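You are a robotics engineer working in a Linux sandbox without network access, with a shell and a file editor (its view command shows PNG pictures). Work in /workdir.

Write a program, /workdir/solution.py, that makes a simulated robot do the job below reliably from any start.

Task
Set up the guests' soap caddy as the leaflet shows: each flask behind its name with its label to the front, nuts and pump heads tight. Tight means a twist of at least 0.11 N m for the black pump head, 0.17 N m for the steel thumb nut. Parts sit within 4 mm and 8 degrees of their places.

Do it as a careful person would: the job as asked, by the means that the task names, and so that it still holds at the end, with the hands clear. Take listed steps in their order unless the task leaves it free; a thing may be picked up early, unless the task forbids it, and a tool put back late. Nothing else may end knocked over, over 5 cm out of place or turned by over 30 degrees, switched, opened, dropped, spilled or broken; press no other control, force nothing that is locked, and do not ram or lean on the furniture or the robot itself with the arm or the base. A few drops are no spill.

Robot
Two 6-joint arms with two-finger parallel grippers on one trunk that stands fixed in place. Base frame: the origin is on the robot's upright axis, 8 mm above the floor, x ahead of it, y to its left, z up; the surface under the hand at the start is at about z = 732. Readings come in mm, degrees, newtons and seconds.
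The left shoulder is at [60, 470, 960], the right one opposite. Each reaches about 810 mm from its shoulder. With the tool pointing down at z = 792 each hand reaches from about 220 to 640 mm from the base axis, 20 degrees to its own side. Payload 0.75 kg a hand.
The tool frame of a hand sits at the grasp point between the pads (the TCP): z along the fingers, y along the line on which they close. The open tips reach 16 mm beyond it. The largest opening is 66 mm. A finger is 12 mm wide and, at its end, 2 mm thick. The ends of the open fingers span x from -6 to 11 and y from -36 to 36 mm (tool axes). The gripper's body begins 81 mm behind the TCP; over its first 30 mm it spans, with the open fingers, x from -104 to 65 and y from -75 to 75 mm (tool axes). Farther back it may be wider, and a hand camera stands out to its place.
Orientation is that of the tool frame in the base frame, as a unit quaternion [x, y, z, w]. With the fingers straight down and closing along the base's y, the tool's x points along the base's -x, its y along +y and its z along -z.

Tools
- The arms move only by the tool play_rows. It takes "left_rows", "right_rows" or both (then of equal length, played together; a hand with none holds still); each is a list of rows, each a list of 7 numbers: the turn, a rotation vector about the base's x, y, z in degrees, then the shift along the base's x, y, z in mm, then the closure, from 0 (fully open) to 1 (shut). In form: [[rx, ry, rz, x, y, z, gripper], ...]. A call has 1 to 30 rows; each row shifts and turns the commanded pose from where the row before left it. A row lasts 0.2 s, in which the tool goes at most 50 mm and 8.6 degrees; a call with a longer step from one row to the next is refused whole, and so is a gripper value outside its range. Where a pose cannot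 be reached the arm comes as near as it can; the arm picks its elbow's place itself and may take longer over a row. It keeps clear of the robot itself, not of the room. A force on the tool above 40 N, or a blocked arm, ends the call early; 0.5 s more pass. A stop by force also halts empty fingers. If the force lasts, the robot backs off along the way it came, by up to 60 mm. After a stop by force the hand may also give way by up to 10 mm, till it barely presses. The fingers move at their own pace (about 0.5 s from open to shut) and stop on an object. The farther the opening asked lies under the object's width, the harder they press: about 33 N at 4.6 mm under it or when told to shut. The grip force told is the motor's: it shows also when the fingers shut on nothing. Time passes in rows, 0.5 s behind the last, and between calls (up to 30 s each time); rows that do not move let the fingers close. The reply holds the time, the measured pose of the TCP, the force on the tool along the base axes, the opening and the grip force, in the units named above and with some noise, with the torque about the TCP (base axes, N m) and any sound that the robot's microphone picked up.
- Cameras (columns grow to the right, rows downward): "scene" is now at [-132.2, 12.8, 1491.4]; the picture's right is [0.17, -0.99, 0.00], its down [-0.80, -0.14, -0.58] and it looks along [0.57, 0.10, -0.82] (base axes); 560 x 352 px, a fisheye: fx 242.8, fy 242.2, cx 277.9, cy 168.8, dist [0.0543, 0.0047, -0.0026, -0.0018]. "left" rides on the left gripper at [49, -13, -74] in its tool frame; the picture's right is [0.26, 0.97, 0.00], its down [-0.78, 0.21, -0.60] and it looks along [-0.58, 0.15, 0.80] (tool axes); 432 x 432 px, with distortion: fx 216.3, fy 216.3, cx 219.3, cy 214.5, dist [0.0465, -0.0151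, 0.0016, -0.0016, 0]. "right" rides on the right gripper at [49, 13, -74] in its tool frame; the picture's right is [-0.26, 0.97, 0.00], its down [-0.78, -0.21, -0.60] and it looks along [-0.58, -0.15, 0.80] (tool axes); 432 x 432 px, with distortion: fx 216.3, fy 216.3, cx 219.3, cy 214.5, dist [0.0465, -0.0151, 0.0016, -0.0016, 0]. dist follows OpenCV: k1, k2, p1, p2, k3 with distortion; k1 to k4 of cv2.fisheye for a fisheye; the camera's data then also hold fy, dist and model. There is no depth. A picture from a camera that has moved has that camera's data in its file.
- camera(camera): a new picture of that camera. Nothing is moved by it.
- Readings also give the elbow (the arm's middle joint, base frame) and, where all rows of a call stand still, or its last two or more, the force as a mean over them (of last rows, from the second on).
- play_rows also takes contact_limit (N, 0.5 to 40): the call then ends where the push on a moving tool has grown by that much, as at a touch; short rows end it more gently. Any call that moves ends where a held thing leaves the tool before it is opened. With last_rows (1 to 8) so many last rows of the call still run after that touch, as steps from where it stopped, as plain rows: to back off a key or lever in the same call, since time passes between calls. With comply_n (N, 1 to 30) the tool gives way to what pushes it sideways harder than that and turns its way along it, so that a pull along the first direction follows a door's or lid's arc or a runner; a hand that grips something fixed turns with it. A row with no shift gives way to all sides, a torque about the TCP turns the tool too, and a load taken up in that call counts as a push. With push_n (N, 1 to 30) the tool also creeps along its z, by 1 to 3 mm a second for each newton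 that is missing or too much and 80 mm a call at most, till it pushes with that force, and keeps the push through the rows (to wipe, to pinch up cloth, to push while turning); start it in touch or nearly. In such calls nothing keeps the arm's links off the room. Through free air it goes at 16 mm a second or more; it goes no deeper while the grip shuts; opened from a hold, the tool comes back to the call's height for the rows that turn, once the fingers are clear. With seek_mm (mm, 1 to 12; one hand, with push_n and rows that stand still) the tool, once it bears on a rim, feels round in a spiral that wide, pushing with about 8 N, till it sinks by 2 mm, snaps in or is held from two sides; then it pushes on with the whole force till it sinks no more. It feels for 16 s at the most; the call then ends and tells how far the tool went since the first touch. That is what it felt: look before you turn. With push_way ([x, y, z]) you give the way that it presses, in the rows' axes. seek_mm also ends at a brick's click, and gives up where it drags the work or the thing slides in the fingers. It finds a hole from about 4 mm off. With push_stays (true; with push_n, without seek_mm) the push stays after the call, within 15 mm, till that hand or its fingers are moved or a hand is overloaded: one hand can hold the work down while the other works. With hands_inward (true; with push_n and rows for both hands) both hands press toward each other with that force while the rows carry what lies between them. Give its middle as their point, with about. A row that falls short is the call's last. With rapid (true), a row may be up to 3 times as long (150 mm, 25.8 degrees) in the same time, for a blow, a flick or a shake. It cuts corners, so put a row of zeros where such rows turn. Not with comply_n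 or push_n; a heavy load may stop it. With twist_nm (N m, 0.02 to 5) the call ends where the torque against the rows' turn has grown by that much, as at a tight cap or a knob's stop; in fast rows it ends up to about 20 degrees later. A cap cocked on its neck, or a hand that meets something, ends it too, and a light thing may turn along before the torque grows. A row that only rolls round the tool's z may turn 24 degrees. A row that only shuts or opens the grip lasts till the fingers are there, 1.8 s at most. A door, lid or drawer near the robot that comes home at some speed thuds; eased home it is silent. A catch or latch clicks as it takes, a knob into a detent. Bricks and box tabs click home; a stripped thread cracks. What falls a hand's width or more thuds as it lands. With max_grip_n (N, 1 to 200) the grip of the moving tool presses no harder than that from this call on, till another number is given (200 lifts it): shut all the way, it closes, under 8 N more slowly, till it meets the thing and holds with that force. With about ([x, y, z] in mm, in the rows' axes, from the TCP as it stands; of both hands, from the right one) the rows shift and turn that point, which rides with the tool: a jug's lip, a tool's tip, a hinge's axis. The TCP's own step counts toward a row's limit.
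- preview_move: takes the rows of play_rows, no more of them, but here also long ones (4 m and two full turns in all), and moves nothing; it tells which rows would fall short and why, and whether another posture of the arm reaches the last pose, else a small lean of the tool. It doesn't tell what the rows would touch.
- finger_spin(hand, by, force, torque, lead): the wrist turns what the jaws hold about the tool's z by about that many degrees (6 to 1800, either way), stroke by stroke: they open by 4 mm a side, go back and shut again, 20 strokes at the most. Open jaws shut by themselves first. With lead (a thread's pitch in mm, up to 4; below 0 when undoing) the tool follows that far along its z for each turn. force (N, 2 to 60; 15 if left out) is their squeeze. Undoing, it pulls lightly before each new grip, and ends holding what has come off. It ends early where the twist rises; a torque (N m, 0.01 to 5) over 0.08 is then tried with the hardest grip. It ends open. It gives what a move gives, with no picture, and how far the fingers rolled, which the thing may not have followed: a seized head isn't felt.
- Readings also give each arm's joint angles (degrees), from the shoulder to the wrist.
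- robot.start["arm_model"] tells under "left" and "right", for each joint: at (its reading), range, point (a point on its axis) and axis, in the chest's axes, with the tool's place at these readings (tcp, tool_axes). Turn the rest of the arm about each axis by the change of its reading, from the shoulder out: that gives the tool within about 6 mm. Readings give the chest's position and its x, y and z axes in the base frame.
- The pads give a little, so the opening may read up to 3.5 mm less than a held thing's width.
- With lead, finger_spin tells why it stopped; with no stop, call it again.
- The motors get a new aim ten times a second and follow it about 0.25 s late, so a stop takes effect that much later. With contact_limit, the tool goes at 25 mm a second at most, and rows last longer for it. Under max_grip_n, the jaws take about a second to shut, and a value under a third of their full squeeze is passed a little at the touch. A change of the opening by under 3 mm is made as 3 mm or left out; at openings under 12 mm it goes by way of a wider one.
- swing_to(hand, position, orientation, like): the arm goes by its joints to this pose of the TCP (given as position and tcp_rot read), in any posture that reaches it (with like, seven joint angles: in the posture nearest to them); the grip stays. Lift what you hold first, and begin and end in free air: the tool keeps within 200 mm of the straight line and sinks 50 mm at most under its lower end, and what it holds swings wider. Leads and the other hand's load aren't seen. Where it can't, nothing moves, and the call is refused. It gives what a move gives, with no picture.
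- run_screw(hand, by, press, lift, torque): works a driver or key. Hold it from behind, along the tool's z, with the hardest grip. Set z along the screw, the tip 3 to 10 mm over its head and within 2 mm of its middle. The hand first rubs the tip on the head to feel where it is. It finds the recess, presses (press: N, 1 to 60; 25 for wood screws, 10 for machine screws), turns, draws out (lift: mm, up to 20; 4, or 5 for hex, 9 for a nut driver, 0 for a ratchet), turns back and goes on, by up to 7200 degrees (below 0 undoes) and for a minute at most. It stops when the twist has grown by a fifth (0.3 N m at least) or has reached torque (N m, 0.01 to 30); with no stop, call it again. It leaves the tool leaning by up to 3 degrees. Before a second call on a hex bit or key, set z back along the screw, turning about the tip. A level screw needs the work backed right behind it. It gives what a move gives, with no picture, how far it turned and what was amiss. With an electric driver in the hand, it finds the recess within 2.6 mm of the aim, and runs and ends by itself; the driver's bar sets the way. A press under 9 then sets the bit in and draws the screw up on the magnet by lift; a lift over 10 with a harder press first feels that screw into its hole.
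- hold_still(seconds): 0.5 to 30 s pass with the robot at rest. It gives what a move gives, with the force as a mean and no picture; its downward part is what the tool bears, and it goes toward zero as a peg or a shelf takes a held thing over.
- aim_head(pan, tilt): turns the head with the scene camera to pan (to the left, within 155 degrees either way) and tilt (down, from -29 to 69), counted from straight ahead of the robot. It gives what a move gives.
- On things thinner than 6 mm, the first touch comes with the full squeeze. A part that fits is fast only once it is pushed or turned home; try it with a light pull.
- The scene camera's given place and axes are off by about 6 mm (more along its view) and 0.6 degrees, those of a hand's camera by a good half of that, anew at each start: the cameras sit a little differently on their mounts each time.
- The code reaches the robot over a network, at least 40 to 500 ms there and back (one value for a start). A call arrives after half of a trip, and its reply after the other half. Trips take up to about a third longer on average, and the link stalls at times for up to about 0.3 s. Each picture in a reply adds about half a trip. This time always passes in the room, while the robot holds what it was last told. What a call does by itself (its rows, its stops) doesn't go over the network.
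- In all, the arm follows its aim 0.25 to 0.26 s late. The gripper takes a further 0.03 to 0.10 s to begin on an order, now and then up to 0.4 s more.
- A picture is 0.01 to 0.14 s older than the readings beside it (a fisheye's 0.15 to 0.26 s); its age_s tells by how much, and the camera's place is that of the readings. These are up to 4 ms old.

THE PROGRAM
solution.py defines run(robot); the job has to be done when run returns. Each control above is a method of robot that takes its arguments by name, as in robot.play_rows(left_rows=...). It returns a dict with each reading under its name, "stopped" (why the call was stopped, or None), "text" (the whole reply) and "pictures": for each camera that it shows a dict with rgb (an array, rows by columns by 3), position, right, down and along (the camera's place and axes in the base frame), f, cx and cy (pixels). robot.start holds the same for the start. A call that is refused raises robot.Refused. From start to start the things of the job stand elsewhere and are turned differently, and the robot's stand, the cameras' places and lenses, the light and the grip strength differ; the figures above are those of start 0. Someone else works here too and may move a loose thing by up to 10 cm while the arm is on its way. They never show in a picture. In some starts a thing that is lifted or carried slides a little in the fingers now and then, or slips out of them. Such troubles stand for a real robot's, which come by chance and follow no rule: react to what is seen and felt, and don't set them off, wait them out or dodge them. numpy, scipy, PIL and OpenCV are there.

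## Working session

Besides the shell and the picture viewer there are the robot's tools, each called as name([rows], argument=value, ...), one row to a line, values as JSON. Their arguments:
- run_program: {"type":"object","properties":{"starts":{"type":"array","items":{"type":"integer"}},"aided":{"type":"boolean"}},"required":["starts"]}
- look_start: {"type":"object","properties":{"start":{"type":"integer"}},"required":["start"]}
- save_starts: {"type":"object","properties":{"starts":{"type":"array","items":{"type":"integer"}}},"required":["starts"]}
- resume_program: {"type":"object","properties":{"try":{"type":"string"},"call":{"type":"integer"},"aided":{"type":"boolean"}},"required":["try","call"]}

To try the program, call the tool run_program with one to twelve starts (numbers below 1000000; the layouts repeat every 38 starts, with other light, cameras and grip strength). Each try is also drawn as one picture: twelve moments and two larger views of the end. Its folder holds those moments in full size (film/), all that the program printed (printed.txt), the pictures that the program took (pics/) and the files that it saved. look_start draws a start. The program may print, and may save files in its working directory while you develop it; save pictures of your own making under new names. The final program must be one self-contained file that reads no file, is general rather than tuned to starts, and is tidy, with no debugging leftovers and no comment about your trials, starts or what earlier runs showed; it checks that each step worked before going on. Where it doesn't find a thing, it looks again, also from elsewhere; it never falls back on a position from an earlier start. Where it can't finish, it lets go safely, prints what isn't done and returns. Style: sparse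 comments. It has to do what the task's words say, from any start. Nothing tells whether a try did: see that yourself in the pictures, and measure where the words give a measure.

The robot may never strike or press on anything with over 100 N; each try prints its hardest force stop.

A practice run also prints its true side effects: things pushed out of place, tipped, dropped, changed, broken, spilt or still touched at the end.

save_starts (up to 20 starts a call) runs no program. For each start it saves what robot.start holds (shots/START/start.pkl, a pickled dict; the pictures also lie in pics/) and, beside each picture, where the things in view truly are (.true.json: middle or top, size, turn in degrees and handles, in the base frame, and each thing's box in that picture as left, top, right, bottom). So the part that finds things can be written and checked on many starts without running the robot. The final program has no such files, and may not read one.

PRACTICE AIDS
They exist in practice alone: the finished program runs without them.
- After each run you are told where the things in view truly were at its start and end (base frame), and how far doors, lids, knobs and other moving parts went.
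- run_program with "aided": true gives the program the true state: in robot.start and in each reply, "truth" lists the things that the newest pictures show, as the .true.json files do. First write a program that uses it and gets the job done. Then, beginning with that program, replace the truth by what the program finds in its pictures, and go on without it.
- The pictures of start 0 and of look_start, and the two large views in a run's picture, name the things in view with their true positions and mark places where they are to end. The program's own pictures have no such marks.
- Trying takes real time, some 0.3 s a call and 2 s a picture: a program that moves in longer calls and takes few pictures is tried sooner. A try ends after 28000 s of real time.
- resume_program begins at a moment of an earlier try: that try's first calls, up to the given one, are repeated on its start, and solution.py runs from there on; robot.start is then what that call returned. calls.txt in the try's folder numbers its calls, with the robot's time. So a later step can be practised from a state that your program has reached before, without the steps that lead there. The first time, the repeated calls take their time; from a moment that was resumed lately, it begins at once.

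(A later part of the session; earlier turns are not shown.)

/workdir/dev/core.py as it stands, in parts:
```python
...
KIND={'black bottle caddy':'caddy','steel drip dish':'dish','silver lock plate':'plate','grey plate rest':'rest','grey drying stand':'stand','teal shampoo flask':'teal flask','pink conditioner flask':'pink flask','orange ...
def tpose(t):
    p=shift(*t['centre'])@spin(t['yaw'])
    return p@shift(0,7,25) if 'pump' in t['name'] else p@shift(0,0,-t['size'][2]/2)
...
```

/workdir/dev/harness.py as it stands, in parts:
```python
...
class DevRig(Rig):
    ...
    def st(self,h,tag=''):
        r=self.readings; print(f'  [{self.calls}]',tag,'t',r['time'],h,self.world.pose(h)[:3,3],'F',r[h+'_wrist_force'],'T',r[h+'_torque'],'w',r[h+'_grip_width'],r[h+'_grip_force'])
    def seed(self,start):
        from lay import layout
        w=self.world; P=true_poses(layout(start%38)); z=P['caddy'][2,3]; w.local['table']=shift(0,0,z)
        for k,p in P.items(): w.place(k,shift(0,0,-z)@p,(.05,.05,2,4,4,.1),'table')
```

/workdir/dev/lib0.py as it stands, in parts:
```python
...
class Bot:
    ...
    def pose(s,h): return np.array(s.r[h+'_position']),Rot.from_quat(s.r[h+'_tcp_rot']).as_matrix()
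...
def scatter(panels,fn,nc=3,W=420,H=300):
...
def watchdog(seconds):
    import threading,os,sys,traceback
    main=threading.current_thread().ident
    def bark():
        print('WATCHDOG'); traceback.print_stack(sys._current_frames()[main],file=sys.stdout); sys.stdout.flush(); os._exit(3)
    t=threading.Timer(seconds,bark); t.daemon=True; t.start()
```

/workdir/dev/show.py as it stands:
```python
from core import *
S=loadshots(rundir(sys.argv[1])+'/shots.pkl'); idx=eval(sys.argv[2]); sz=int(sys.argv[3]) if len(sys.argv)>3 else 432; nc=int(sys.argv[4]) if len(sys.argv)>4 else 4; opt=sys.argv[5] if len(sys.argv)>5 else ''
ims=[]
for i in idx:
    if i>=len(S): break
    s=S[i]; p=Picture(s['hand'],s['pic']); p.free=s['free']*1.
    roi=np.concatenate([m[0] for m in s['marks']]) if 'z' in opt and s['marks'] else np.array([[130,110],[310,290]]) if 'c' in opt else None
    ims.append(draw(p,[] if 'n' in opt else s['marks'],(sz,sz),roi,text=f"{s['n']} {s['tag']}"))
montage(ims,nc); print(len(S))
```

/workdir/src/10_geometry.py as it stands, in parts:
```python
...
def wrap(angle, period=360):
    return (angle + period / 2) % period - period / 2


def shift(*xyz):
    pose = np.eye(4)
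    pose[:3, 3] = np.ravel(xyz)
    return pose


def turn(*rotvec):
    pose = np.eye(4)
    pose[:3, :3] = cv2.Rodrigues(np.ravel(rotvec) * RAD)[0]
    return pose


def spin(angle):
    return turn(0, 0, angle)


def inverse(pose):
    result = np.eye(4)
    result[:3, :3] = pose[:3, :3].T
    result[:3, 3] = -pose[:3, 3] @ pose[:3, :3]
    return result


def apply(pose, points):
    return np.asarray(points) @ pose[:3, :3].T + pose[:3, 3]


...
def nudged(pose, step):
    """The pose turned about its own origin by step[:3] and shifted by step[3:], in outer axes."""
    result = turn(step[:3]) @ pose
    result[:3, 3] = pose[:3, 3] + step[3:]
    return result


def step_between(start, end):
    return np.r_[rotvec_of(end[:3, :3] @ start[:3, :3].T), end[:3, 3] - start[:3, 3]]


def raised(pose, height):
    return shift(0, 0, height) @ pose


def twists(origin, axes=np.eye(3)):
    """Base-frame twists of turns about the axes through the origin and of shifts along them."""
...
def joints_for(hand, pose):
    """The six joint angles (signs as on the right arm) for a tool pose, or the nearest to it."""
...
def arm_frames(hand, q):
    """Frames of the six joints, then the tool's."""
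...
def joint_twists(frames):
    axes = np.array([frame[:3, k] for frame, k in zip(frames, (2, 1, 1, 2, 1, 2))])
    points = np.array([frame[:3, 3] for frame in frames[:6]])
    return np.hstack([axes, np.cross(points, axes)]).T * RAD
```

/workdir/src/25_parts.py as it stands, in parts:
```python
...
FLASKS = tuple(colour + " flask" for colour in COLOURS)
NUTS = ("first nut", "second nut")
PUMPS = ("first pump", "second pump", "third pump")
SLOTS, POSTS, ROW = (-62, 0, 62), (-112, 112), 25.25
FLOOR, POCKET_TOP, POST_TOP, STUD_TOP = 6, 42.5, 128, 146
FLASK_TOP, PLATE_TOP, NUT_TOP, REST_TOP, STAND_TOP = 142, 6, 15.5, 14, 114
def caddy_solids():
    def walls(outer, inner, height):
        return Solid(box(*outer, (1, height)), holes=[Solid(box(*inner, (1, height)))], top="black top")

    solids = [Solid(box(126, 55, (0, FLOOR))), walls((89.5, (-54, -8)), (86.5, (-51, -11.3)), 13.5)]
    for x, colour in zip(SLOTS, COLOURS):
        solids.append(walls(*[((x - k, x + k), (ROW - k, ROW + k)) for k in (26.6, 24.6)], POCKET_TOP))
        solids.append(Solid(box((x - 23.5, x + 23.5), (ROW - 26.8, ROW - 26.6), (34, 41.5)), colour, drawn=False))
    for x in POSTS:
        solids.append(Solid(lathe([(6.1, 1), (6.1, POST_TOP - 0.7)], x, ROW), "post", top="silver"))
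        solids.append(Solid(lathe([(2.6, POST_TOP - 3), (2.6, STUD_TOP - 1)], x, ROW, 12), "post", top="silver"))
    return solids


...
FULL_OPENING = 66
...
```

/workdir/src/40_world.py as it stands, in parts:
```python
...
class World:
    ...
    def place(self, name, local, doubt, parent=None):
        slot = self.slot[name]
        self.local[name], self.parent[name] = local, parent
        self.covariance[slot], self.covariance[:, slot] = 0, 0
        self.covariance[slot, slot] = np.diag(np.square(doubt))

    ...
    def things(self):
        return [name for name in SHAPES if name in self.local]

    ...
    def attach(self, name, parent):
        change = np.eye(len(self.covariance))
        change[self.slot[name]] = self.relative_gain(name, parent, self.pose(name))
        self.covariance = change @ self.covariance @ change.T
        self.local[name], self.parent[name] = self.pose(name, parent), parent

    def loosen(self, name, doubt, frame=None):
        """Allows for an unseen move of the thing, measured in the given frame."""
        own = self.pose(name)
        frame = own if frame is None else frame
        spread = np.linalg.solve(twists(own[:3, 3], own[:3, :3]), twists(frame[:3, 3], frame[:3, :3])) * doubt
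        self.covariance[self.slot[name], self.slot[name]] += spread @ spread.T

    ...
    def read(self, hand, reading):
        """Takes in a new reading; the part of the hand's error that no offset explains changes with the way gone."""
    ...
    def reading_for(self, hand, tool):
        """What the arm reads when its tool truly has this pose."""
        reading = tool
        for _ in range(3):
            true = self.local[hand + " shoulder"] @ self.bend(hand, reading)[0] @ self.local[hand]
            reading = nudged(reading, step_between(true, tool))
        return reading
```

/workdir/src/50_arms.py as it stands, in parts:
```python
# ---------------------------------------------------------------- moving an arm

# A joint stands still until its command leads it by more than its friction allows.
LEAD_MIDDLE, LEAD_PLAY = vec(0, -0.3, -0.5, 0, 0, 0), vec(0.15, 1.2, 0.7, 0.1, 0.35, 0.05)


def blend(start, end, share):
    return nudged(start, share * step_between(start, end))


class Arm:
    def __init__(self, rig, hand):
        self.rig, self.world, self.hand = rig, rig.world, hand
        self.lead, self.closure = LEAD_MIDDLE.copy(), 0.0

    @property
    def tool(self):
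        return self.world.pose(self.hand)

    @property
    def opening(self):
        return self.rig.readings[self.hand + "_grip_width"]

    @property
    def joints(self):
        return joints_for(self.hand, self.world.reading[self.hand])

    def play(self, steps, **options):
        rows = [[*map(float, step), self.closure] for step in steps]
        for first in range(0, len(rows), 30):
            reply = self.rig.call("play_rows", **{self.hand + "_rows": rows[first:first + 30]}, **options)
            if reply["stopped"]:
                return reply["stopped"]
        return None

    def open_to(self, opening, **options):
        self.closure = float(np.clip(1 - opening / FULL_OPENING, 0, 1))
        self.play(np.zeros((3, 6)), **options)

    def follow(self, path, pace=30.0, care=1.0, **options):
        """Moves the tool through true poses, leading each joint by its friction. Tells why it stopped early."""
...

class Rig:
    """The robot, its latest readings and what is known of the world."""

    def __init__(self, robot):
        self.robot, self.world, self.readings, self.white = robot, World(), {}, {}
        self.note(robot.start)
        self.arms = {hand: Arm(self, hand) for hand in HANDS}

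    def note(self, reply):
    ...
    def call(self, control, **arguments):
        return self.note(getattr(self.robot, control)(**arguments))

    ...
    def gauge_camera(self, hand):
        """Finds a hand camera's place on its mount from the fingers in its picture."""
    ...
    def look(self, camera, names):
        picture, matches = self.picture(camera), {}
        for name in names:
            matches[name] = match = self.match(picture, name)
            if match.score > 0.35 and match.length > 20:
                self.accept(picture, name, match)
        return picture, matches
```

View /workdir/pics/m.png

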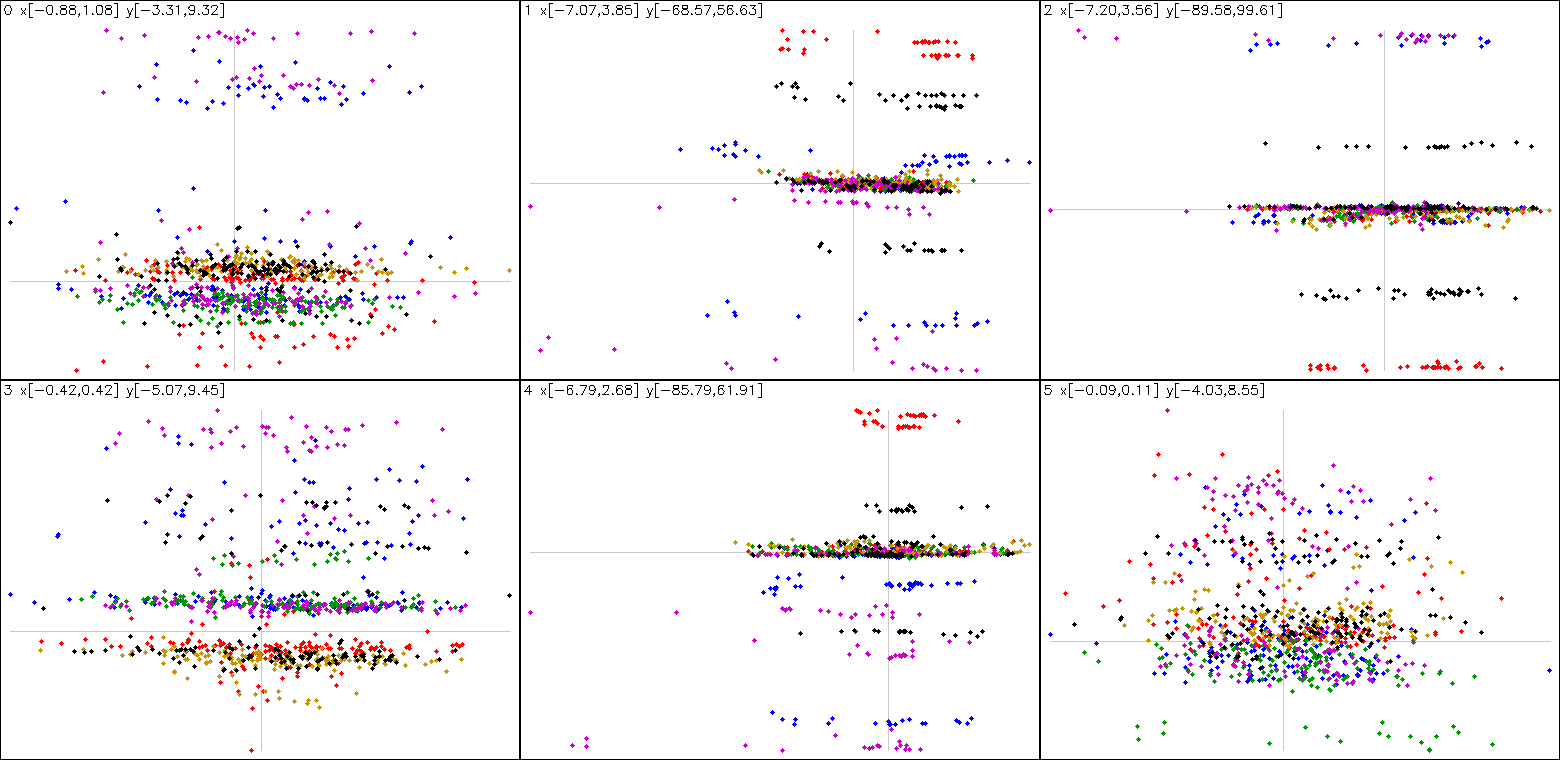

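```bash
cd /workdir/dev && cat > t7.py <<'E'
from core import *
np.set_printoptions(precision=2)
P=[[] for _ in range(6)]
for d in sorted(glob.glob('/workdir/runs/014*')):
    log=pickle.load(open(d+'/log.pkl','rb'))
    for hand in HANDS:
        L=[];T=[]
        for h,tag,C,R,t,F,M,q in log:
            if tag==4: break
            if h!=hand: continue
            qq=joints_for(h,R); lead=wrap(joints_for(h,C)-qq)
            J=joint_twists(arm_frames(h,qq))/RAD
            F=np.array(F); W=np.r_[np.array(M)*1000+np.cross(R[:3,3],F),F]
            L.append(lead);T.append(J.T@W/1000)
            if d.endswith('13') and h=='right' and 38<len(L)<60: print(tag,lead,T[-1],F,M)
        L=np.array(L);T=np.array(T)
        out=[]
        for j in range(6):
            k=np.polyfit(T[:,j],L[:,j],1); out.append(np.r_[k,np.std(L[:,j]-np.polyval(k,T[:,j]))]); P[j].append((T[:,j],L[:,j]-k[1]))
        print(d[-8:],hand,*out)
scatter([(str(j),P[j]) for j in range(6)],'/workdir/pics/m.png',3,420,300)
E
timeout 100 python t7.py
```

```text
_start12 left [-0.28 -0.69  0.22] [-0.79 -0.14  1.03] [-0.25  0.8   0.63] [-0.6   1.16  0.16] [ 0.18 -1.24  0.43] [-2.21 -0.78  0.45]
_start12 right [-0.31  0.26  0.19] [-0.63  0.02  1.09] [-0.31 -0.58  0.95] [-0.28 -0.63  0.18] [0.31 0.09 0.59] [-3.12  0.34  0.24]
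_start13 left [-0.33 -0.83  0.3 ] [-0.94  0.03  1.03] [-0.21  0.38  0.57] [-0.56  1.16  0.17] [ 0.13 -0.96  0.39] [-6.66 -0.91  0.51]
creep [ 0.46 -0.88 -0.57 -1.36 -0.47  1.09] [ 0.36  1.24  0.56  0.2  -0.2   0.02] [-0.3  2.1 -3.2] [-0.09, 0.02, -0.02]
x [ 0.43  0.74 -0.34 -1.09 -0.32  0.83] [ 0.17  0.72  2.71  0.05  1.52 -0.  ] [-6.7 -5.1 -4. ] [0.12, -0.15, 0.0]
2 [ 0.65  0.47  0.27 -0.98 -0.65  0.57] [ 0.03  0.63  2.34 -0.    1.27  0.02] [-5.7 -4.8 -3.3] [0.14, -0.14, -0.03]
2 [ 0.34 -1.84  1.24 -0.89 -1.24  0.22] [-0.05 -0.03 -2.78  0.07 -1.94  0.01] [8.3 6.5 2.4] [-0.03, 0.19, -0.01]
2 [ 0.86  0.48 -0.34 -1.08 -0.02  0.8 ] [ 0.21  0.68  2.64 -0.06  1.44 -0.02] [-6.7 -5.2 -3.6] [0.07, -0.24, 0.01]
2 [ 0.31 -1.44  0.43 -1.03 -0.53  0.08] [ 0.1   0.08 -2.56  0.13 -1.82  0.  ] [7.6 6.4 2. ] [-0.04, 0.18, 0.0]
2 [ 0.56  0.67 -0.41 -0.94 -0.06  0.75] [ 0.06  0.7   2.72 -0.11  1.56 -0.05] [-6.5 -5.7 -3.5] [0.05, -0.15, 0.05]
2 [ 0.27 -1.84 -0.09 -0.99 -0.53  0.51] [ 0.38  1.48  0.99  0.17 -0.   -0.  ] [-0.2  1.  -3.3] [-0.05, 0.04, 0.0]
2 [ 0.4   0.64  0.62 -0.85 -0.21  0.52] [-0.27 -0.85 -0.96 -0.16 -0.39 -0.02] [1.3 0.2 1.8] [0.1, -0.17, 0.02]
2 [ 0.09 -1.69 -0.16 -1.13 -0.69  0.22] [0.27 1.53 0.96 0.22 0.03 0.03] [ 0.2  1.1 -3.1] [-0.05, 0.18, -0.03]
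2 [ 0.55  0.55  0.48 -0.85 -0.35  0.78] [-0.17 -0.68 -0.24 -0.13  0.06 -0.03] [-0.5 -1.1  1.1] [0.09, -0.15, 0.03]
2 [ 0.49 -1.62 -0.2  -1.25 -0.68  0.37] [ 0.2   1.66  0.77  0.11 -0.19  0.01] [ 1.2  1.6 -3.2] [-0.09, 0.14, -0.01]
hold [ 0.49 -1.62 -0.18 -1.25 -0.7   0.37] [-0.2   1.04  0.67 -0.03  0.04 -0.01] [ 0.7 -0.1 -2.1] [-0.02, 0.14, 0.01]
hold [ 0.49 -1.62 -0.18 -1.25 -0.7   0.37] [-0.07  1.65  1.08 -0.01 -0.    0.01] [ 0.6  0.3 -3.6] [-0.04, 0.09, -0.01]
creep [ 0.32 -1.49 -0.04 -1.12 -0.59  0.2 ] [ 0.01  0.48 -0.46  0.02 -0.46  0.03] [2.5 2.1 0. ] [-0.11, 0.15, -0.03]
creep [ 0.35 -1.65 -0.17 -1.22 -0.57  0.12] [ 0.56  1.29  0.76  0.34  0.01 -0.01] [-0.1  1.6 -2.5] [-0.04, 0.17, 0.01]
creep [ 0.34 -1.79  0.08 -1.28 -0.73  0.61] [0.5  1.55 1.19 0.29 0.11 0.01] [-0.8  0.9 -3.6] [0.01, 0.06, -0.01]
creep [ 0.45 -1.82  0.3  -1.4  -0.83  0.72] [-0.19  1.5   0.98 -0.05 -0.13  0.04] [ 0.6  0.  -3.7] [0.08, -0.07, -0.04]
creep [ 0.49 -1.92  0.26 -1.27 -0.93  0.76] [0.54 1.54 1.13 0.23 0.17 0.01] [-0.6  1.2 -3.2] [-0.13, 0.1, -0.02]
creep [ 0.42 -1.93  0.22 -1.16 -0.85  0.57] [ 0.08  1.48  0.65  0.11 -0.16  0.04] [ 1.4  1.4 -2.6] [-0.07, 0.17, -0.04]
x [ 0.43  0.42 -0.57 -1.08  0.15  0.51] [ 0.44  1.8   3.56  0.07  2.45 -0.04] [-11.   -6.7  -6.5] [0.04, -0.17, 0.03]
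_start13 right [-0.32  0.61  0.27] [-0.78 -0.06  1.09] [-0.24  0.17  0.65] [-0.85 -1.09  0.18] [ 0.2  -0.67  0.49] [-1.99  0.72  0.45]
_start34 left [-0.32 -0.72  0.26] [-0.51 -0.63  1.12] [-0.19  0.38  0.54] [-0.16  1.05  0.17] [ 0.09 -0.83  0.39] [-4.42 -0.81  0.44]
_start34 right [-0.27  0.47  0.21] [-0.76 -0.36  1.03] [-0.17  0.65  0.51] [-0.61 -1.    0.18] [ 0.11 -1.    0.4 ] [-1.67  0.57  0.38]
```

View /workdir/pics/m.png

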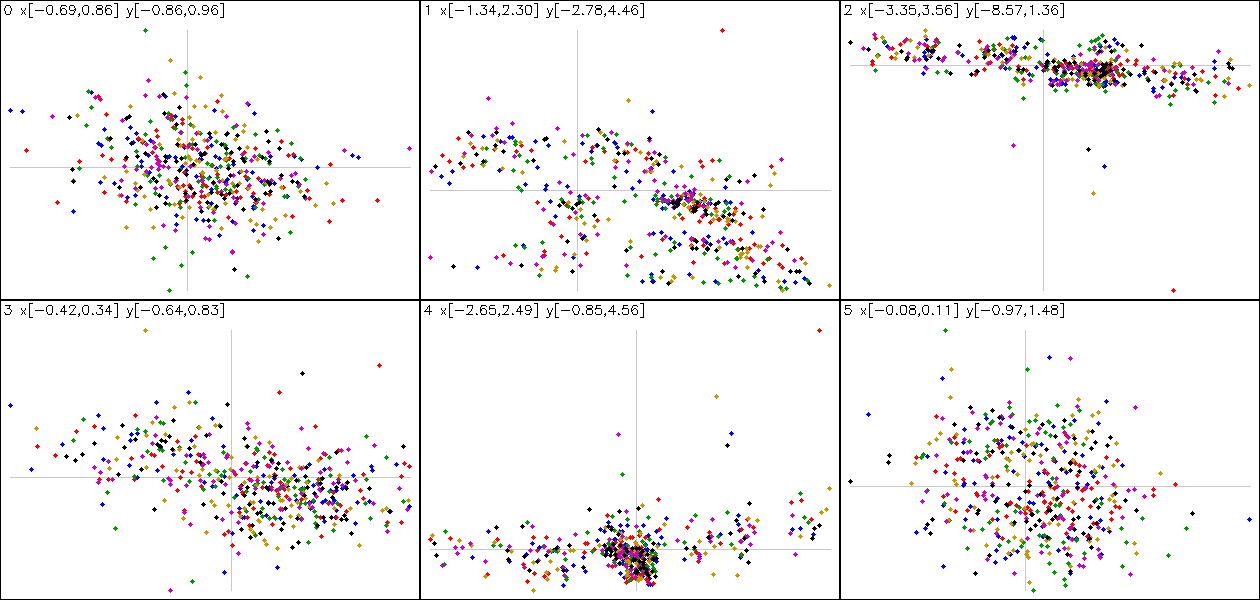

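```bash
cd /workdir && python - <<'E'
import re
p='src/25_parts.py'; s=open(p).read()
s=s.replace("FLOOR, POCKET_TOP, POST_TOP, STUD_TOP = 6, 42.5, 128, 146","FLOOR, RIM_TOP, POCKET_TOP, POST_TOP, STUD_TOP = 8, 15.5, 44.3, 130, 146")
s=s.replace("(86.5, (-51, -11.3)), 13.5)","(86.5, (-51, -11.3)), RIM_TOP)").replace("(34, 41.5)","(36, 43.3)")
s=s.replace("(2.6, STUD_TOP - 1)","(2.6, STUD_TOP)")
open(p,'w').write(s)
p='src/50_arms.py'; s=open(p).read()
i=s.index('class Rig:')
head='''# ---------------------------------------------------------------- moving an arm

def blend(start, end, share):
    return nudged(start, share * step_between(start, end))


def friction(hand, joints):
    """How far each joint's command has to lead it before it moves."""
    frames = arm_frames(hand, joints)
    load = (frames[4][:2, 3] + frames[6][:2, 3]) / 2
    return vec(0.13, 0.0026 * norm(load - frames[0][:2, 3]), 0.0014 * norm(load - frames[2][:2, 3]), 0.12, 0.23, 0.12)


class Arm:
    def __init__(self, rig, hand):
        self.rig, self.world, self.hand = rig, rig.world, hand
        self.lead, self.closure = np.zeros(6), 0.0

    @property
    def tool(self):
        return self.world.pose(self.hand)

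    @property
    def opening(self):
        return self.rig.readings[self.hand + "_grip_width"]

    @property
    def joints(self):
        return joints_for(self.hand, self.world.reading[self.hand])

    def joints_at(self, tool):
        return joints_for(self.hand, self.world.reading_for(self.hand, tool))

    def play(self, steps, **options):
        rows = [[*map(float, step), self.closure] for step in steps]
        for first in range(0, len(rows), 30):
            reply = self.rig.call("play_rows", **{self.hand + "_rows": rows[first:first + 30]}, **options)
            if reply["stopped"]:
                self.lead = np.zeros(6)
                return reply["stopped"]
        return None

    def open_to(self, opening, **options):
        self.closure = float(np.clip(1 - opening / FULL_OPENING, 0, 1))
        self.play(np.zeros((3, 6)), **options)

    def drive(self, targets, pace=30.0, care=0.9, touching=False, **options):
        """Moves through joint angles, leading each joint by its friction. Tells why it stopped early."""
        joints, lead, steps = self.joints, self.lead, []
        command = arm_frames(self.hand, joints + lead)[-1]
        for target in targets:
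            change, slack = wrap(target - joints), friction(self.hand, target)
            lead = lead + (np.sign(change) * slack - lead) * care * (np.abs(change) > 0.02)
            joints = joints + change
            previous, command = command, arm_frames(self.hand, joints + lead)[-1]
            step = step_between(previous, command)
            count = int(max(norm(step[3:]) / pace, norm(step[:3]) / min(8, pace / 2))) + 1
            steps += [step / count] * count
        stopped = self.play(steps + [np.zeros(6)] * 2, **options)
        if not stopped:
            short = wrap(joints - self.joints)
            self.lead = lead + short
            if not touching:
                moved = (change - short) * np.sign(change) > 0.05
                self.lead = np.where(moved & (np.abs(change) > 0.02), np.sign(change) * slack, np.clip(self.lead, -slack, slack))
        return stopped

    def follow(self, path, **options):
        return self.drive([self.joints_at(tool) for tool in path], **options)

    def trim(self, goal, point):
        """A fine, level correction by the joints that have little friction."""
        here = apply(self.tool, point)
        miss = np.r_[step_between(self.tool, goal)[:3], apply(goal, point) - here]
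        weights = vec(0.5, 0.5, 2, 3, 3, 0.1)
        gain = np.linalg.solve(twists(here), joint_twists(arm_frames(self.hand, self.joints))) * vec(1, 0, 0, 1, 1, 1)
        return self.drive([self.joints + np.linalg.lstsq(gain * weights[:, None], miss * weights, rcond=1e-4)[0]], care=0.7)

    def settle(self, goal, point=(0, 0, 0), within=0.5, tries=8):
        """Brings a point of the tool's frame over its place at the goal."""
        for _ in range(tries):
            miss, turned = apply(goal, point) - apply(self.tool, point), step_between(self.tool, goal)[:3]
            if norm(miss) > 3 or norm(turned[:2]) > 1.2:
                stopped = self.follow([goal], care=0.8)
            elif norm(miss[:2]) > within or abs(turned[2]) > within:
                stopped = self.trim(goal, point)
            else:
                return True
            if stopped:
                break
        return False


'''
open(p,'w').write(head+s[i:])
E
cat > solution.py <<'E'
import sys; sys.path.insert(0,'/workdir/dev')
from harness import *
def run(robot):
    watchdog(900)
    rig=DevRig(robot); w=rig.world; rig.seed(34)
    od=Arm.drive
    def drive(self,targets,**k):
        r=od(self,targets,**k); e=step_between(arm_frames(self.hand,targets[-1])[-1],w.reading[self.hand])
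        print(f'    [{rig.calls}] miss',e,'lead',self.lead.round(2).tolist()); return r
    Arm.drive=drive
    for h in HANDS: rig.arms[h].follow([shift(300,350*SIDE[h],1080)@DOWNWARD]); rig.gauge_camera(h)
    l=rig.arms['left']; l.follow([shift(380,150,1030)@DOWNWARD]); rig.look('left',['caddy','plate',*FLASKS])
    l.follow([shift(380,90,950)@spin(-70)@turn(0,-50,0)@DOWNWARD])
    h='right'; a=rig.arms[h]
    a.follow([shift(380,-170,1030)@DOWNWARD]); rig.look(h,['caddy','plate','stand',*PUMPS,*NUTS])
    nut=min(NUTS,key=lambda n:w.pose(n)[0,3])
    at=lambda n,p,yaw=45:shift(apply(w.pose(n),p))@spin(yaw)@DOWNWARD
    Y=175
    a.follow([at(nut,(0,0,270),90),at(nut,(0,0,270),Y),at(nut,(0,0,110),Y)]); rig.look(h,['caddy','stand',nut])
    a.open_to(45)
    if a.follow([at(nut,(0,0,50),Y)],pace=10): return
    rig.look(h,['stand',nut])
    a.settle(at(nut,(0,0,35),Y)); a.settle(at(nut,(0,0,20),Y)); rig.look(h,['stand',nut]); rig.st(h)
    a.open_to(0); rig.st(h,'shut'); w.loosen(nut,(1,1,1,2,2,.5)); w.attach(nut,h); print(w.local[nut][:3,3])
    a.follow([raised(a.tool,60)]); rig.look(h,[nut]); print(w.local[nut][:3,3],w.local[nut][:3,2]*57)
    a.follow([raised(a.tool,160)])
    def over(z):
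        g=at('caddy',(112,ROW,z)); return shift(apply(w.pose('caddy'),(112,ROW,z))-apply(g,w.local[nut][:3,3]))@g
    a.follow([over(200)]); rig.look(h,['caddy',nut])
    a.follow([over(170)]); rig.look(h,['caddy',nut]); rig.look('left',['caddy'])
    a.settle(over(160),w.local[nut][:3,3]); rig.look(h,['caddy',nut])
    a.settle(over(151),w.local[nut][:3,3],.4); rig.look(h,['caddy',nut]); rig.look('left',['caddy'])
    for z in(147,144,141,138):
        a.follow([over(z)],care=.8,touching=True); rig.st(h); print(w.pose(nut,'caddy')[:3,3])
    rig.look(h,['caddy',nut]); rig.look('left',['caddy'])
    for i in range(4):
        r=rig.call('finger_spin',hand=h,by=360,force=20,torque=.25,lead=1.25); rig.st(h,'spin'); print(w.pose(nut,'caddy')[:3,3],a.joints); rig.look(h,['caddy']); print([t for t in rig.truth if 'nut' in t['name'] and t['centre'][2]>800]); rig.look('left',['caddy'])
        if r['stopped']: break
    a.open_to(60); a.follow([raised(a.tool,80)]); rig.look(h,['caddy']); rig.look('left',['caddy'])
E
```

```text
(no output)
```

run_program(starts=[34], aided=true)

```text
start 34: the program ran to its end; ended at 70 s after 51 calls; force stops 0; side effects: none; picture: runs/015_start34/film.png
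truly, at the start (base frame, mm): black bottle caddy middle [417.0, 27.0, 810.0], turned -89.0 degrees; steel drip dish middle [554.0, 308.0, 744.0], turned 65.0 degrees; teal shampoo flask middle [431.0, 326.0, 808.0], turned -109.0 degrees; pink conditioner flask middle [525.0, 449.0, 808.0], turned -116.0 degrees; orange shower gel flask middle [331.0, 259.0, 808.0], turned 41.0 degrees; silver lock plate middle [239.0, 15.0, 754.0], turned -93.0 degrees; steel thumb nut middle [443.0, -138.0, 745.0], turned -40.0 degrees; steel thumb nut middle [347.0, -292.0, 745.0], turned -5.0 degrees; black pump head middle [426.0, -210.0, 826.0], turned -86.0 degrees; black pump head middle [430.0, -271.0, 826.0], turned -86.0 degrees; black pump head middle [434.0, -333.0, 826.0], turned -86.0 degrees; grey drying stand middle [437.0, -271.0, 794.0], turned -86.0 degrees; grey plate rest middle [239.0, 15.0, 744.0], turned -93.0 degrees
truly, at the end (base frame, mm): black bottle caddy middle [415.0, 28.0, 810.0], turned -90.0 degrees; steel drip dish middle [554.0, 308.0, 744.0], turned 65.0 degrees; teal shampoo flask middle [431.0, 326.0, 808.0], turned -109.0 degrees; pink conditioner flask middle [525.0, 449.0, 808.0], turned -116.0 degrees; orange shower gel flask middle [331.0, 259.0, 808.0], turned 41.0 degrees; silver lock plate middle [239.0, 15.0, 754.0], turned -93.0 degrees; steel thumb nut middle [443.0, -138.0, 745.0], turned -40.0 degrees; steel thumb nut middle [291.0, -342.0, 745.0], turned -7.0 degrees; black pump head middle [426.0, -210.0, 826.0], turned -86.0 degrees; black pump head middle [430.0, -271.0, 826.0], turned -86.0 degrees; black pump head middle [434.0, -333.0, 826.0], turned -86.0 degrees; grey plate rest middle [239.0, 15.0, 744.0],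 turned -93.0 degrees; grey drying stand middle [437.0, -271.0, 794.0], turned -86.0 degrees; notebook middle [715.0, -291.0, 744.0], turned -10.0 degrees
ight  caddy 0.52/2220/0.7 e[ 0.   0.3 -0.  -1.3] | second nut 0.00/0/0.0 e[-95.3   0.4  54.  169.1] 0.0s
#8 [30] left  caddy 0.59/790/1.9 e[ 0.1  0.1 -0.  -2.9] 0.1s
    [31] miss [ 0.1 -0.  -0.1 -0.3  0.4  0.1] lead [-0.13, 1.41, 0.42, -0.12, -0.23, -0.12]
    [32] miss [-0.  -0.  -0.1 -0.3 -0.7 -1.8] lead [-0.11, 1.41, -0.18, -0.12, 0.23, -0.12]
    [33] miss [ 0.1  0.1 -0.   0.2  0.3 -0.1] lead [-0.06, 1.32, -0.04, 0.12, -0.23, -0.12]
#9 [34] right  caddy 0.51/2065/1.2 e[ 0.1  0.  -0.1 -2.7] | second nut 0.37/48/1.9 e[-95.5  -1.8  55.5 155.6] 0.1s
    [35] miss [-0.1  0.1 -0.  -1.3 -1.1  2.4] lead [-0.13, 1.42, 0.42, 0.11, -0.23, -0.12]
    [36] miss [ 0.1  0.2  0.1 -0.  -0.1 -1.2] lead [-0.04, 1.42, -0.42, -0.12, -0.23, -0.12]
#10 [37] right  caddy 0.54/2050/0.6 e[ 0.1  0.  -0.1 -2.7] | second nut 0.35/44/0.5 e[-95.4   1.6  53.1 147.2] 0.1s
#11 [38] left  caddy 0.58/790/0.7 e[ 0.1  0.  -0.1 -2.7] 0.0s
    [39] miss [-0.1  0.2 -0.5  0.3 -0.4 -0.4] lead [0.16, 1.19, 0.59, -0.17, -0.59, -0.4]
  [39]  t 57.4 right [448.7 -86.5 899.4] F [2.8, 2.2, 3.2] T [-0.09, 0.17, -0.03] w 0.0 25.0
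[112.4  25.5 146.6]
    [40] miss [ 0.2 -0.2 -0.2  0.7  0.6  0.9] lead [0.13, -0.9, 0.64, -0.12, -0.26, -0.35]
  [40]  t 58.7 right [449.  -85.5 897.7] F [9.6, 8.7, 1.4] T [-0.1, 0.15, -0.01] w 0.0 24.7
[111.3  26.  144.9]
    [41] miss [-0.1  0.1 -0.1 -0.4 -0.8 -0.9] lead [0.17, 1.0, 0.2, -0.13, -0.16, -0.25]
  [41]  t 60.0 right [448.  -86.9 892.9] F [1.3, 1.1, 1.8] T [-0.05, 0.06, 0.01] w 0.0 24.9
[112.8  24.8 140.1]
    [42] miss [-0.1 -0.  -0.1 -0.2 -0.9 -0.2] lead [0.14, 1.45, 0.12, 0.0, -0.15, -0.28]
  [42]  t 61.4 right [448.2 -87.  890.6] F [3.3, 1.5, 6.0] T [-0.17, 0.17, 0.02] w 0.0 24.8
[112.9  25.  137.8]
#12 [43] right  caddy 0.52/1975/0.8 e[ 0.1  0.  -0.1 -2.8] | second nut 0.04/50/0.3 e[-95.5   1.5  52.2 134.9] 0.1s
#13 [44] left  caddy 0.57/775/0.3 e[ 0.1 -0.  -0.1 -2.7] 0.0s
   [45] finger_spin the jaws are shut, and hold nothing ['fingers rolled: 0.0', 'strokes: 0']
  [45] spin t 64.2 right [448.4 -87.2 890.6] F [1.4, 1.1, 5.0] T [-0.14, 0.12, 0.02] w 0.0 24.9
[113.1  25.3 137.7] [44.8 41.9 56.9  0.2 79.9 -1.8]
#14 [46] right  caddy 0.53/1970/0.4 e[ 0.1 -0.  -0.1 -2.7] 0.0s
[]
#15 [47] left  caddy 0.57/780/0.2 e[ 0.1 -0.  -0.1 -2.7] 0.0s
    [49] miss [  1.9   0.8   1.7 -18.5  22.9   9.2] lead [0.13, -1.41, -0.42, -0.12, 0.23, -0.12]
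#16 [50] right  caddy 0.46/1572/4.2 e[ 1.1  1.8 -1.1 -3.1] 0.0s
#17 [51] left  caddy 0.30/780/2.1 e[ 1.1  1.8 -1.1 -3.1] 0.0s
```

```bash
cd /workdir && head -32 runs/015_start34/printed.txt | cut -c1-200; sed -n 44,50p runs/015_start34/calls.txt | cut -c1-300; cd dev; timeout 100 python show.py 015 "[2,3,4,8,13,15]" 400 3
```

```text
    [1] miss [-0.5  0.1 -0.2  1.9 -1.1  1.6] lead [0.13, -0.7, 0.42, 0.12, -0.23, 0.12]
    [3] miss [ 0.3  0.1 -0.1  1.   1.   3.1] lead [-0.13, -0.7, 0.42, -0.12, 0.23, -0.12]
    [5] miss [ 0.2  0.2  0.3 -1.8  0.3 -5.9] lead [-0.13, 1.18, -0.42, 0.12, -0.23, -0.12]
#0 [6] left  caddy 0.61/1757/1.2 e[ 0.1  0.4 -1.  -0.7] | plate 0.00/0/0.0 e[-0.   0.   0.  -0.8] | teal flask 0.56/196/2.2 e[-1.6  1.   1.3 -0.8] | pink flask 0.00/0/0.0 e[-0.   0.   0.  -0.8] | oran
    [7] miss [-0.8 -0.4 -0.5 -1.3  2.4 17. ] lead [0.13, -1.1, 0.44, -0.12, -0.23, 0.12]
    [8] miss [-0.1  0.3  0.   1.9 -0.5 -4.9] lead [0.13, 1.14, -0.42, -0.12, -0.23, 0.12]
#1 [9] right  caddy 0.54/1136/0.9 e[ 0.2  0.3  0.  -0.6] | plate 0.00/0/0.0 e[-0.   0.  -0.  -0.7] | stand 0.74/464/1.1 e[-0.2  0.  -0.1 -0.7] | first pump 0.80/116/0.7 e[ 0.8  0.1 -0.3 -0.7] | second
    [11] miss [-1.3  1.9  0.5 -5.1 -2.   6.4] lead [0.13, 0.88, 0.32, 0.12, -0.23, 0.1]
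#2 [12] right  caddy 0.00/0/0.0 e[ 0.1  0.2 -0.   0.3] | stand 0.83/364/0.9 e[-0.3 -0.3 -0.   0.3] | second nut 0.78/93/1.0 e[-0.3  0.5 -0.1  0.3] 0.1s
    [14] miss [ 0.1  0.1 -0.4  0.2 -0.8  0.8] lead [-0.13, 0.88, 0.26, 0.12, -0.23, 0.12]
#3 [15] right  stand 0.82/425/1.1 e[-0.3 -0.5  0.  -0.4] | second nut 0.00/129/0.2 e[  34.7  -95.7 -153.9   -0.4] 0.1s
    [16] miss [ 0.2 -0.  -0.2  0.3 -0.   0.2] lead [0.13, 0.88, 0.24, -0.12, -0.23, 0.12]
    [17] miss [-0.3 -0.2  0.4 -1.2  0.6 -1.5] lead [0.13, 0.88, 0.06, -0.12, -0.23, 0.12]
    [18] miss [-0.1  0.3  0.1 -0.6 -0.4 -0.2] lead [-0.13, 0.81, 0.13, 0.12, -0.23, -0.12]
    [19] miss [-0.1  0.1 -0.1 -0.3 -0.7  0.1] lead [0.09, 0.83, 0.13, -0.12, -0.23, 0.12]
    [20] miss [ 0.2  0.1 -0.2 -0.3  0.3  0.1] lead [0.13, 0.86, 0.09, 0.12, -0.23, -0.12]
#4 [21] right  stand 0.79/360/1.9 e[-0.4 -0.8  0.1 -1.5] | second nut 0.00/158/0.1 e[  34.7  -96.  -153.7   -1.5] 0.1s
  [21]  t 35.2 right [ 346.7 -291.2  754.1] F [-0.2, -0.1, 2.4] T [-0.13, 0.17, 0.03] w 45.0 0.0
  [22] shut t 37.1 right [ 346.8 -291.6  754.1] F [0.1, -1.0, 1.5] T [-0.09, 0.21, -0.05] w 0.0 24.5
[ 0.3  0.1 18.6]
    [23] miss [-0.1  0.4 -0.1 -3.1 -2.3 -3.1] lead [0.13, -0.87, -0.29, 0.12, 0.23, 0.12]
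#5 [24] right  second nut 0.00/0/0.0 e[ 1.7 53.3 47.9 55.3] 0.0s
[ 0.3  0.1 18.6] [ -0.3  -0.2 -57. ]
    [25] miss [-0.2 -0.3  0.2  3.5  1.5  0.6] lead [0.13, -0.86, -0.4, -0.12, 0.23, 0.12]
    [26] miss [-2.9  1.2  0.1  1.9  0.1 -8.7] lead [0.13, 1.41, -0.42, -0.12, 0.23, 0.12]
#6 [27] right  caddy 0.49/1980/0.6 e[ 0.   0.3 -0.1 -1.3] | second nut 0.00/0/0.0 e[-95.2   3.2  52.6 190.2] 0.1s
    [28] miss [ 0.1  0.2 -0.1 -0.9  0.6  0.2] lead [-0.13, -1.41, 0.42, 0.12, -0.23, -0.12]
#7 [29] right  caddy 0.52/2220/0.7 e[ 0.   0.3 -0.  -1.3] | second nut 0.00/0/0.0 e[-95.3   0.4  54.  169.1] 0.0s
#8 [30] left  caddy 0.59/790/1.9 e[ 0.1  0.1 -0.  -2.9] 0.1s
    [31] miss [ 0.1 -0.  -0.1 -0.3  0.4  0.1] lead [-0.13, 1.41, 0.42, -0.12, -0.23, -0.12]
    [32] miss [-0.  -0.  -0.1 -0.3 -0.7 -1.8] lead [-0.11, 1.41, -0.18, -0.12, 0.23, -0.12]
    [33] miss [ 0.1  0.1 -0.   0.2  0.3 -0.1] lead [-0.06, 1.32, -0.04, 0.12, -0.23, -0.12]
44 61.9 s camera
45 64.2 s finger_spin
46 64.5 s camera
47 64.9 s camera
48 67.2 s play_rows
49 69.1 s play_rows
50 69.4 s camera
18
```

View /workdir/pics/m.png

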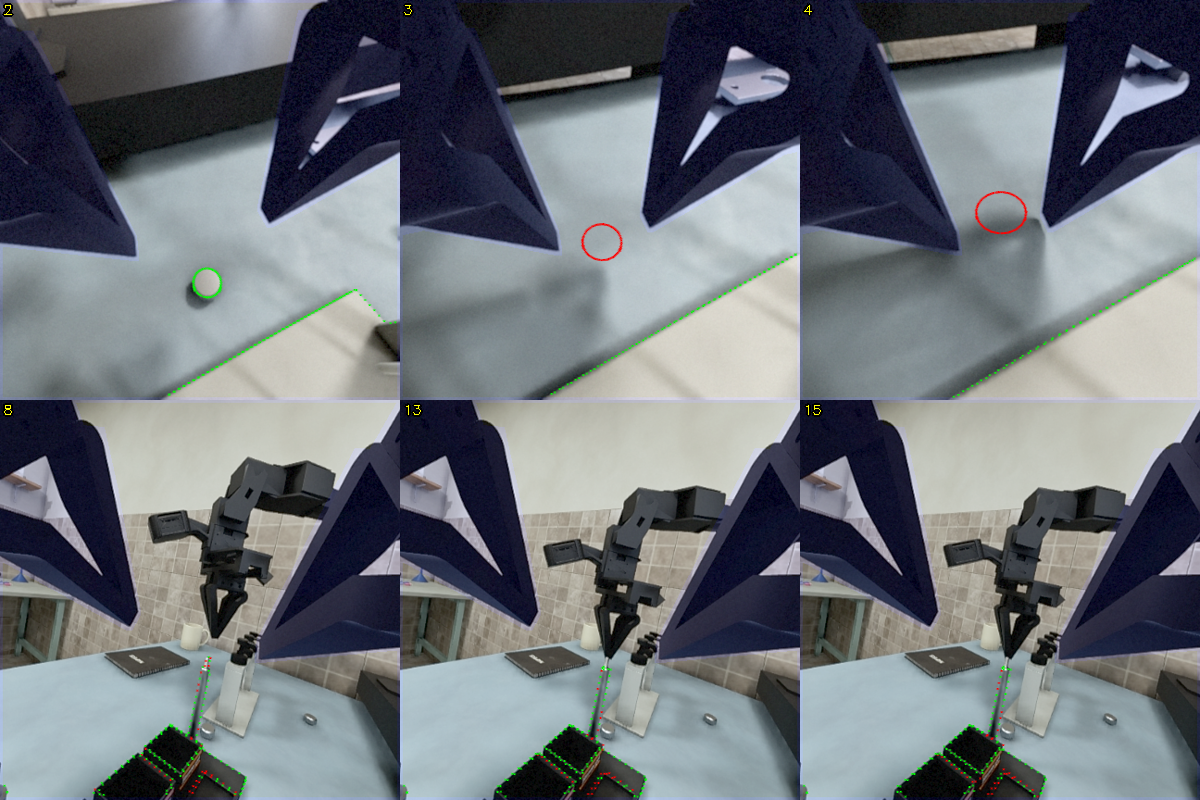

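```bash
cd /workdir && cat >> dev/harness.py <<'E'
    def refind(self,name):
        w=self.world; self.call('camera',camera='scene')
        c=[tpose(t) for t in self.truth if KIND.get(t['name'],'?') in name]
        c=[p for p in c if all(norm(p[:3,3]-w.pose(k)[:3,3])>12 for k in w.things() if k!=name)]
        if not c: print('lost',name); return False
        w.place(name,inverse(w.pose('table'))@c[0],(.05,.05,2,4,4,1),'table'); print('refound',name,c[0][:3,3]); return True
E
python - <<'E'
s=open('/workdir/solution.py').read()
s=s.replace("    rig.look(h,['stand',nut])\n    a.settle","""    if rig.look(h,['stand',nut])[1][nut].score<.3:
        a.follow([raised(a.tool,200)]); a.follow([shift(300,-420,1050)@spin(Y)@DOWNWARD]); rig.refind(nut)
        a.follow([at(nut,(0,0,270),Y),at(nut,(0,0,110),Y)]); rig.look(h,['stand',nut]); a.follow([at(nut,(0,0,50),Y)],pace=10); rig.look(h,['stand',nut])
    a.settle""").replace("    Arm.drive=drive\n","")
open('/workdir/solution.py','w').write(s)
E
```

```text
(no output)
```

run_program(starts=[34], aided=true)

```text
start 34: the program ran to its end; ended at 97 s after 50 calls; force stops 0; side effects: none; picture: runs/016_start34/film.png
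truly, at the start (base frame, mm): black bottle caddy middle [417.0, 27.0, 810.0], turned -89.0 degrees; steel drip dish middle [554.0, 308.0, 744.0], turned 65.0 degrees; teal shampoo flask middle [431.0, 326.0, 808.0], turned -109.0 degrees; pink conditioner flask middle [525.0, 449.0, 808.0], turned -116.0 degrees; orange shower gel flask middle [331.0, 259.0, 808.0], turned 41.0 degrees; silver lock plate middle [239.0, 15.0, 754.0], turned -93.0 degrees; steel thumb nut middle [443.0, -138.0, 745.0], turned -40.0 degrees; steel thumb nut middle [347.0, -292.0, 745.0], turned -5.0 degrees; black pump head middle [426.0, -210.0, 826.0], turned -86.0 degrees; black pump head middle [430.0, -271.0, 826.0], turned -86.0 degrees; black pump head middle [434.0, -333.0, 826.0], turned -86.0 degrees; grey drying stand middle [437.0, -271.0, 794.0], turned -86.0 degrees; grey plate rest middle [239.0, 15.0, 744.0], turned -93.0 degrees
truly, at the end (base frame, mm): black bottle caddy middle [417.0, 27.0, 810.0], turned -89.0 degrees; steel drip dish middle [554.0, 308.0, 744.0], turned 65.0 degrees; teal shampoo flask middle [431.0, 326.0, 808.0], turned -109.0 degrees; pink conditioner flask middle [525.0, 449.0, 808.0], turned -116.0 degrees; orange shower gel flask middle [331.0, 259.0, 808.0], turned 41.0 degrees; silver lock plate middle [239.0, 15.0, 754.0], turned -93.0 degrees; steel thumb nut middle [443.0, -138.0, 745.0], turned -40.0 degrees; steel thumb nut middle [444.0, -84.0, 887.0], turned 23.0 degrees; black pump head middle [426.0, -210.0, 826.0], turned -86.0 degrees; black pump head middle [430.0, -271.0, 826.0], turned -86.0 degrees; black pump head middle [434.0, -333.0, 826.0], turned -86.0 degrees; grey plate rest middle [239.0, 15.0, 744.0],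 turned -93.0 degrees; grey drying stand middle [437.0, -271.0, 794.0], turned -86.0 degrees; notebook middle [715.0, -291.0, 744.0], turned -10.0 degrees
.2 -0.6] | stand 0.83/375/0.9 e[-0.3 -0.2  0.  -0.6] | second nut 0.77/94/1.2 e[-0.   0.4 -0.2 -0.6] 0.1s
#3 [15] right  stand 0.82/430/1.1 e[-0.3 -0.4 -0.1 -0.7] | second nut 0.72/132/1.3 e[-0.2  0.4 -0.1 -0.7] 0.1s
#4 [21] right  stand 0.81/360/1.8 e[-0.3 -0.8 -0.1 -1.5] | second nut 0.61/159/3.2 e[-0.5  0.1  0.1 -1.5] 0.1s
  [21]  t 35.3 right [ 346.9 -292.2  755.4] F [1.5, 0.4, 1.8] T [-0.01, -0.05, 0.0] w 45.0 0.1
  [22] shut t 37.1 right [ 346.8 -292.6  755.3] F [-0.3, 0.0, 0.7] T [0.07, -0.13, 0.0] w 22.7 32.5
[ 0.2 -0.7 19.9]
#5 [24] right  second nut 0.78/105/1.2 e[-0.9  0.1  0.5 -1.5] 0.0s
[-0.2  0.3 19.9] [  1.   -0.6 -57. ]
#6 [27] right  caddy 0.44/1565/0.9 e[ 0.1  0.1 -0.3 -1.7] | second nut 0.63/102/3.2 e[-0.7  0.6 -1.  -3. ] 0.1s
#7 [29] right  caddy 0.50/1720/0.8 e[ 0.1  0.1 -0.3 -1.7] | second nut 0.69/114/1.8 e[-0.7  0.2 -0.5 -3. ] 0.1s
#8 [30] left  caddy 0.59/780/1.7 e[ 0.2 -0.  -0.3 -3.2] 0.1s
#9 [32] right  caddy 0.48/1565/0.6 e[ 0.2 -0.  -0.3 -3.3] | second nut 0.56/120/2.4 e[-0.  -0.3 -0.5 -4.1] 0.0s
#10 [36] right  caddy 0.48/1535/0.4 e[ 0.2 -0.  -0.3 -3.3] | second nut 0.60/124/1.9 e[ 0.3 -0.4 -0.6 -3.9] 0.1s
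#11 [37] left  caddy 0.58/785/0.7 e[ 0.2 -0.1 -0.3 -3.2] 0.0s
  [38]  t 56.3 right [445.  -85.4 898.1] F [-3.3, -4.1, -0.3] T [0.09, -0.03, -0.03] w 22.7 33.6
[112.   25.8 144.6]
  [39]  t 57.6 right [444.2 -85.1 897.4] F [-1.0, -0.6, 1.5] T [0.04, -0.05, -0.03] w 22.7 33.1
[111.7  25.  143.9]
  [40]  t 58.9 right [444.7 -85.2 895.6] F [2.6, 3.1, 7.3] T [-0.03, 0.33, 0.03] w 22.7 33.0
[111.8  25.4 142.1]
  [41]  t 60.2 right [444.8 -85.1 895.5] F [1.6, 0.7, 12.2] T [-0.11, 0.29, -0.02] w 22.7 32.8
[111.7  25.6 142. ]
#12 [42] right  caddy 0.49/1520/1.2 e[ 0.2 -0.1 -0.3 -3.1] | second nut 0.61/130/2.1 e[ 0.3 -0.3 -0.7 -4. ] 0.1s
#13 [43] left  caddy 0.56/775/0.4 e[ 0.2 -0.1 -0.3 -2.9] 0.0s
   [44] finger_spin the arm has no room for the strokes ['fingers rolled: 203.0', 'strokes: 5']
  [44] spin t 91.9 right [444.8 -85.1 895.6] F [-1.9, 0.0, 0.3] T [0.09, -0.15, 0.03] w 23.0 19.0
[112.7  26.  141.9] [ 45.2  41.7  56.3   0.4  81.1 148.2]
#14 [45] right  caddy 0.67/1035/1.4 e[ 0.2 -0.2 -0.3 -2.9] 0.0s
[{'name': 'steel thumb nut', 'centre': [444.0, -84.0, 887.0], 'size': [24.0, 24.0, 16.0], 'yaw': 23.0, 'tilt': 0, 'foot_top_z': [880.0, 895.0]}]
#15 [46] left  caddy 0.55/780/1.9 e[ 0.2 -0.2 -0.3 -2.9] 0.0s
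#16 [49] right  caddy 0.52/981/0.7 e[ 0.2 -0.2 -0.3 -2.8] 0.0s
#17 [50] left  caddy 0.58/790/0.7 e[ 0.2 -0.2 -0.2 -2.7] 0.0s
```

```bash
cd /workdir && cp solution.py dev/x_nut.py && cat > solution.py <<'E'
import sys; sys.path.insert(0,'/workdir/dev')
from harness import *
def run(robot):
    watchdog(900)
    rig=DevRig(robot); w=rig.world; h='right'; a=rig.arms[h]; a.closure=1.
    def tr():
        rig.call('camera',camera='left'); return [(t['centre'],t['yaw'],t['tilt']) for t in rig.truth if 'nut' in t['name'] and t['centre'][2]>800]
    def roll(d,dz=0,rate=20,**k):
        n=int(abs(d)/rate)+1; z=w.reading[h][:3,2]
        return a.play([np.r_[z*d/n,z*dz/n]]*n+[np.zeros(6)]*3,**k)
    a.play([vec(0,0,0,0,0,4)]); print(tr())
    for i in range(9):
        s=roll(140-a.joints[5],1,twist_nm=.25); rig.st(h,'turn'); print(a.joints,tr())
        if s: break
        a.open_to(36); roll(-140-a.joints[5]); a.open_to(0); rig.st(h,'back')
    for i in range(6):
        roll(4); rig.st(h,'more'); print(a.joints,tr())
    a.open_to(50); a.follow([raised(a.tool,80)]); print(tr())
E
```

```text
(no output)
```

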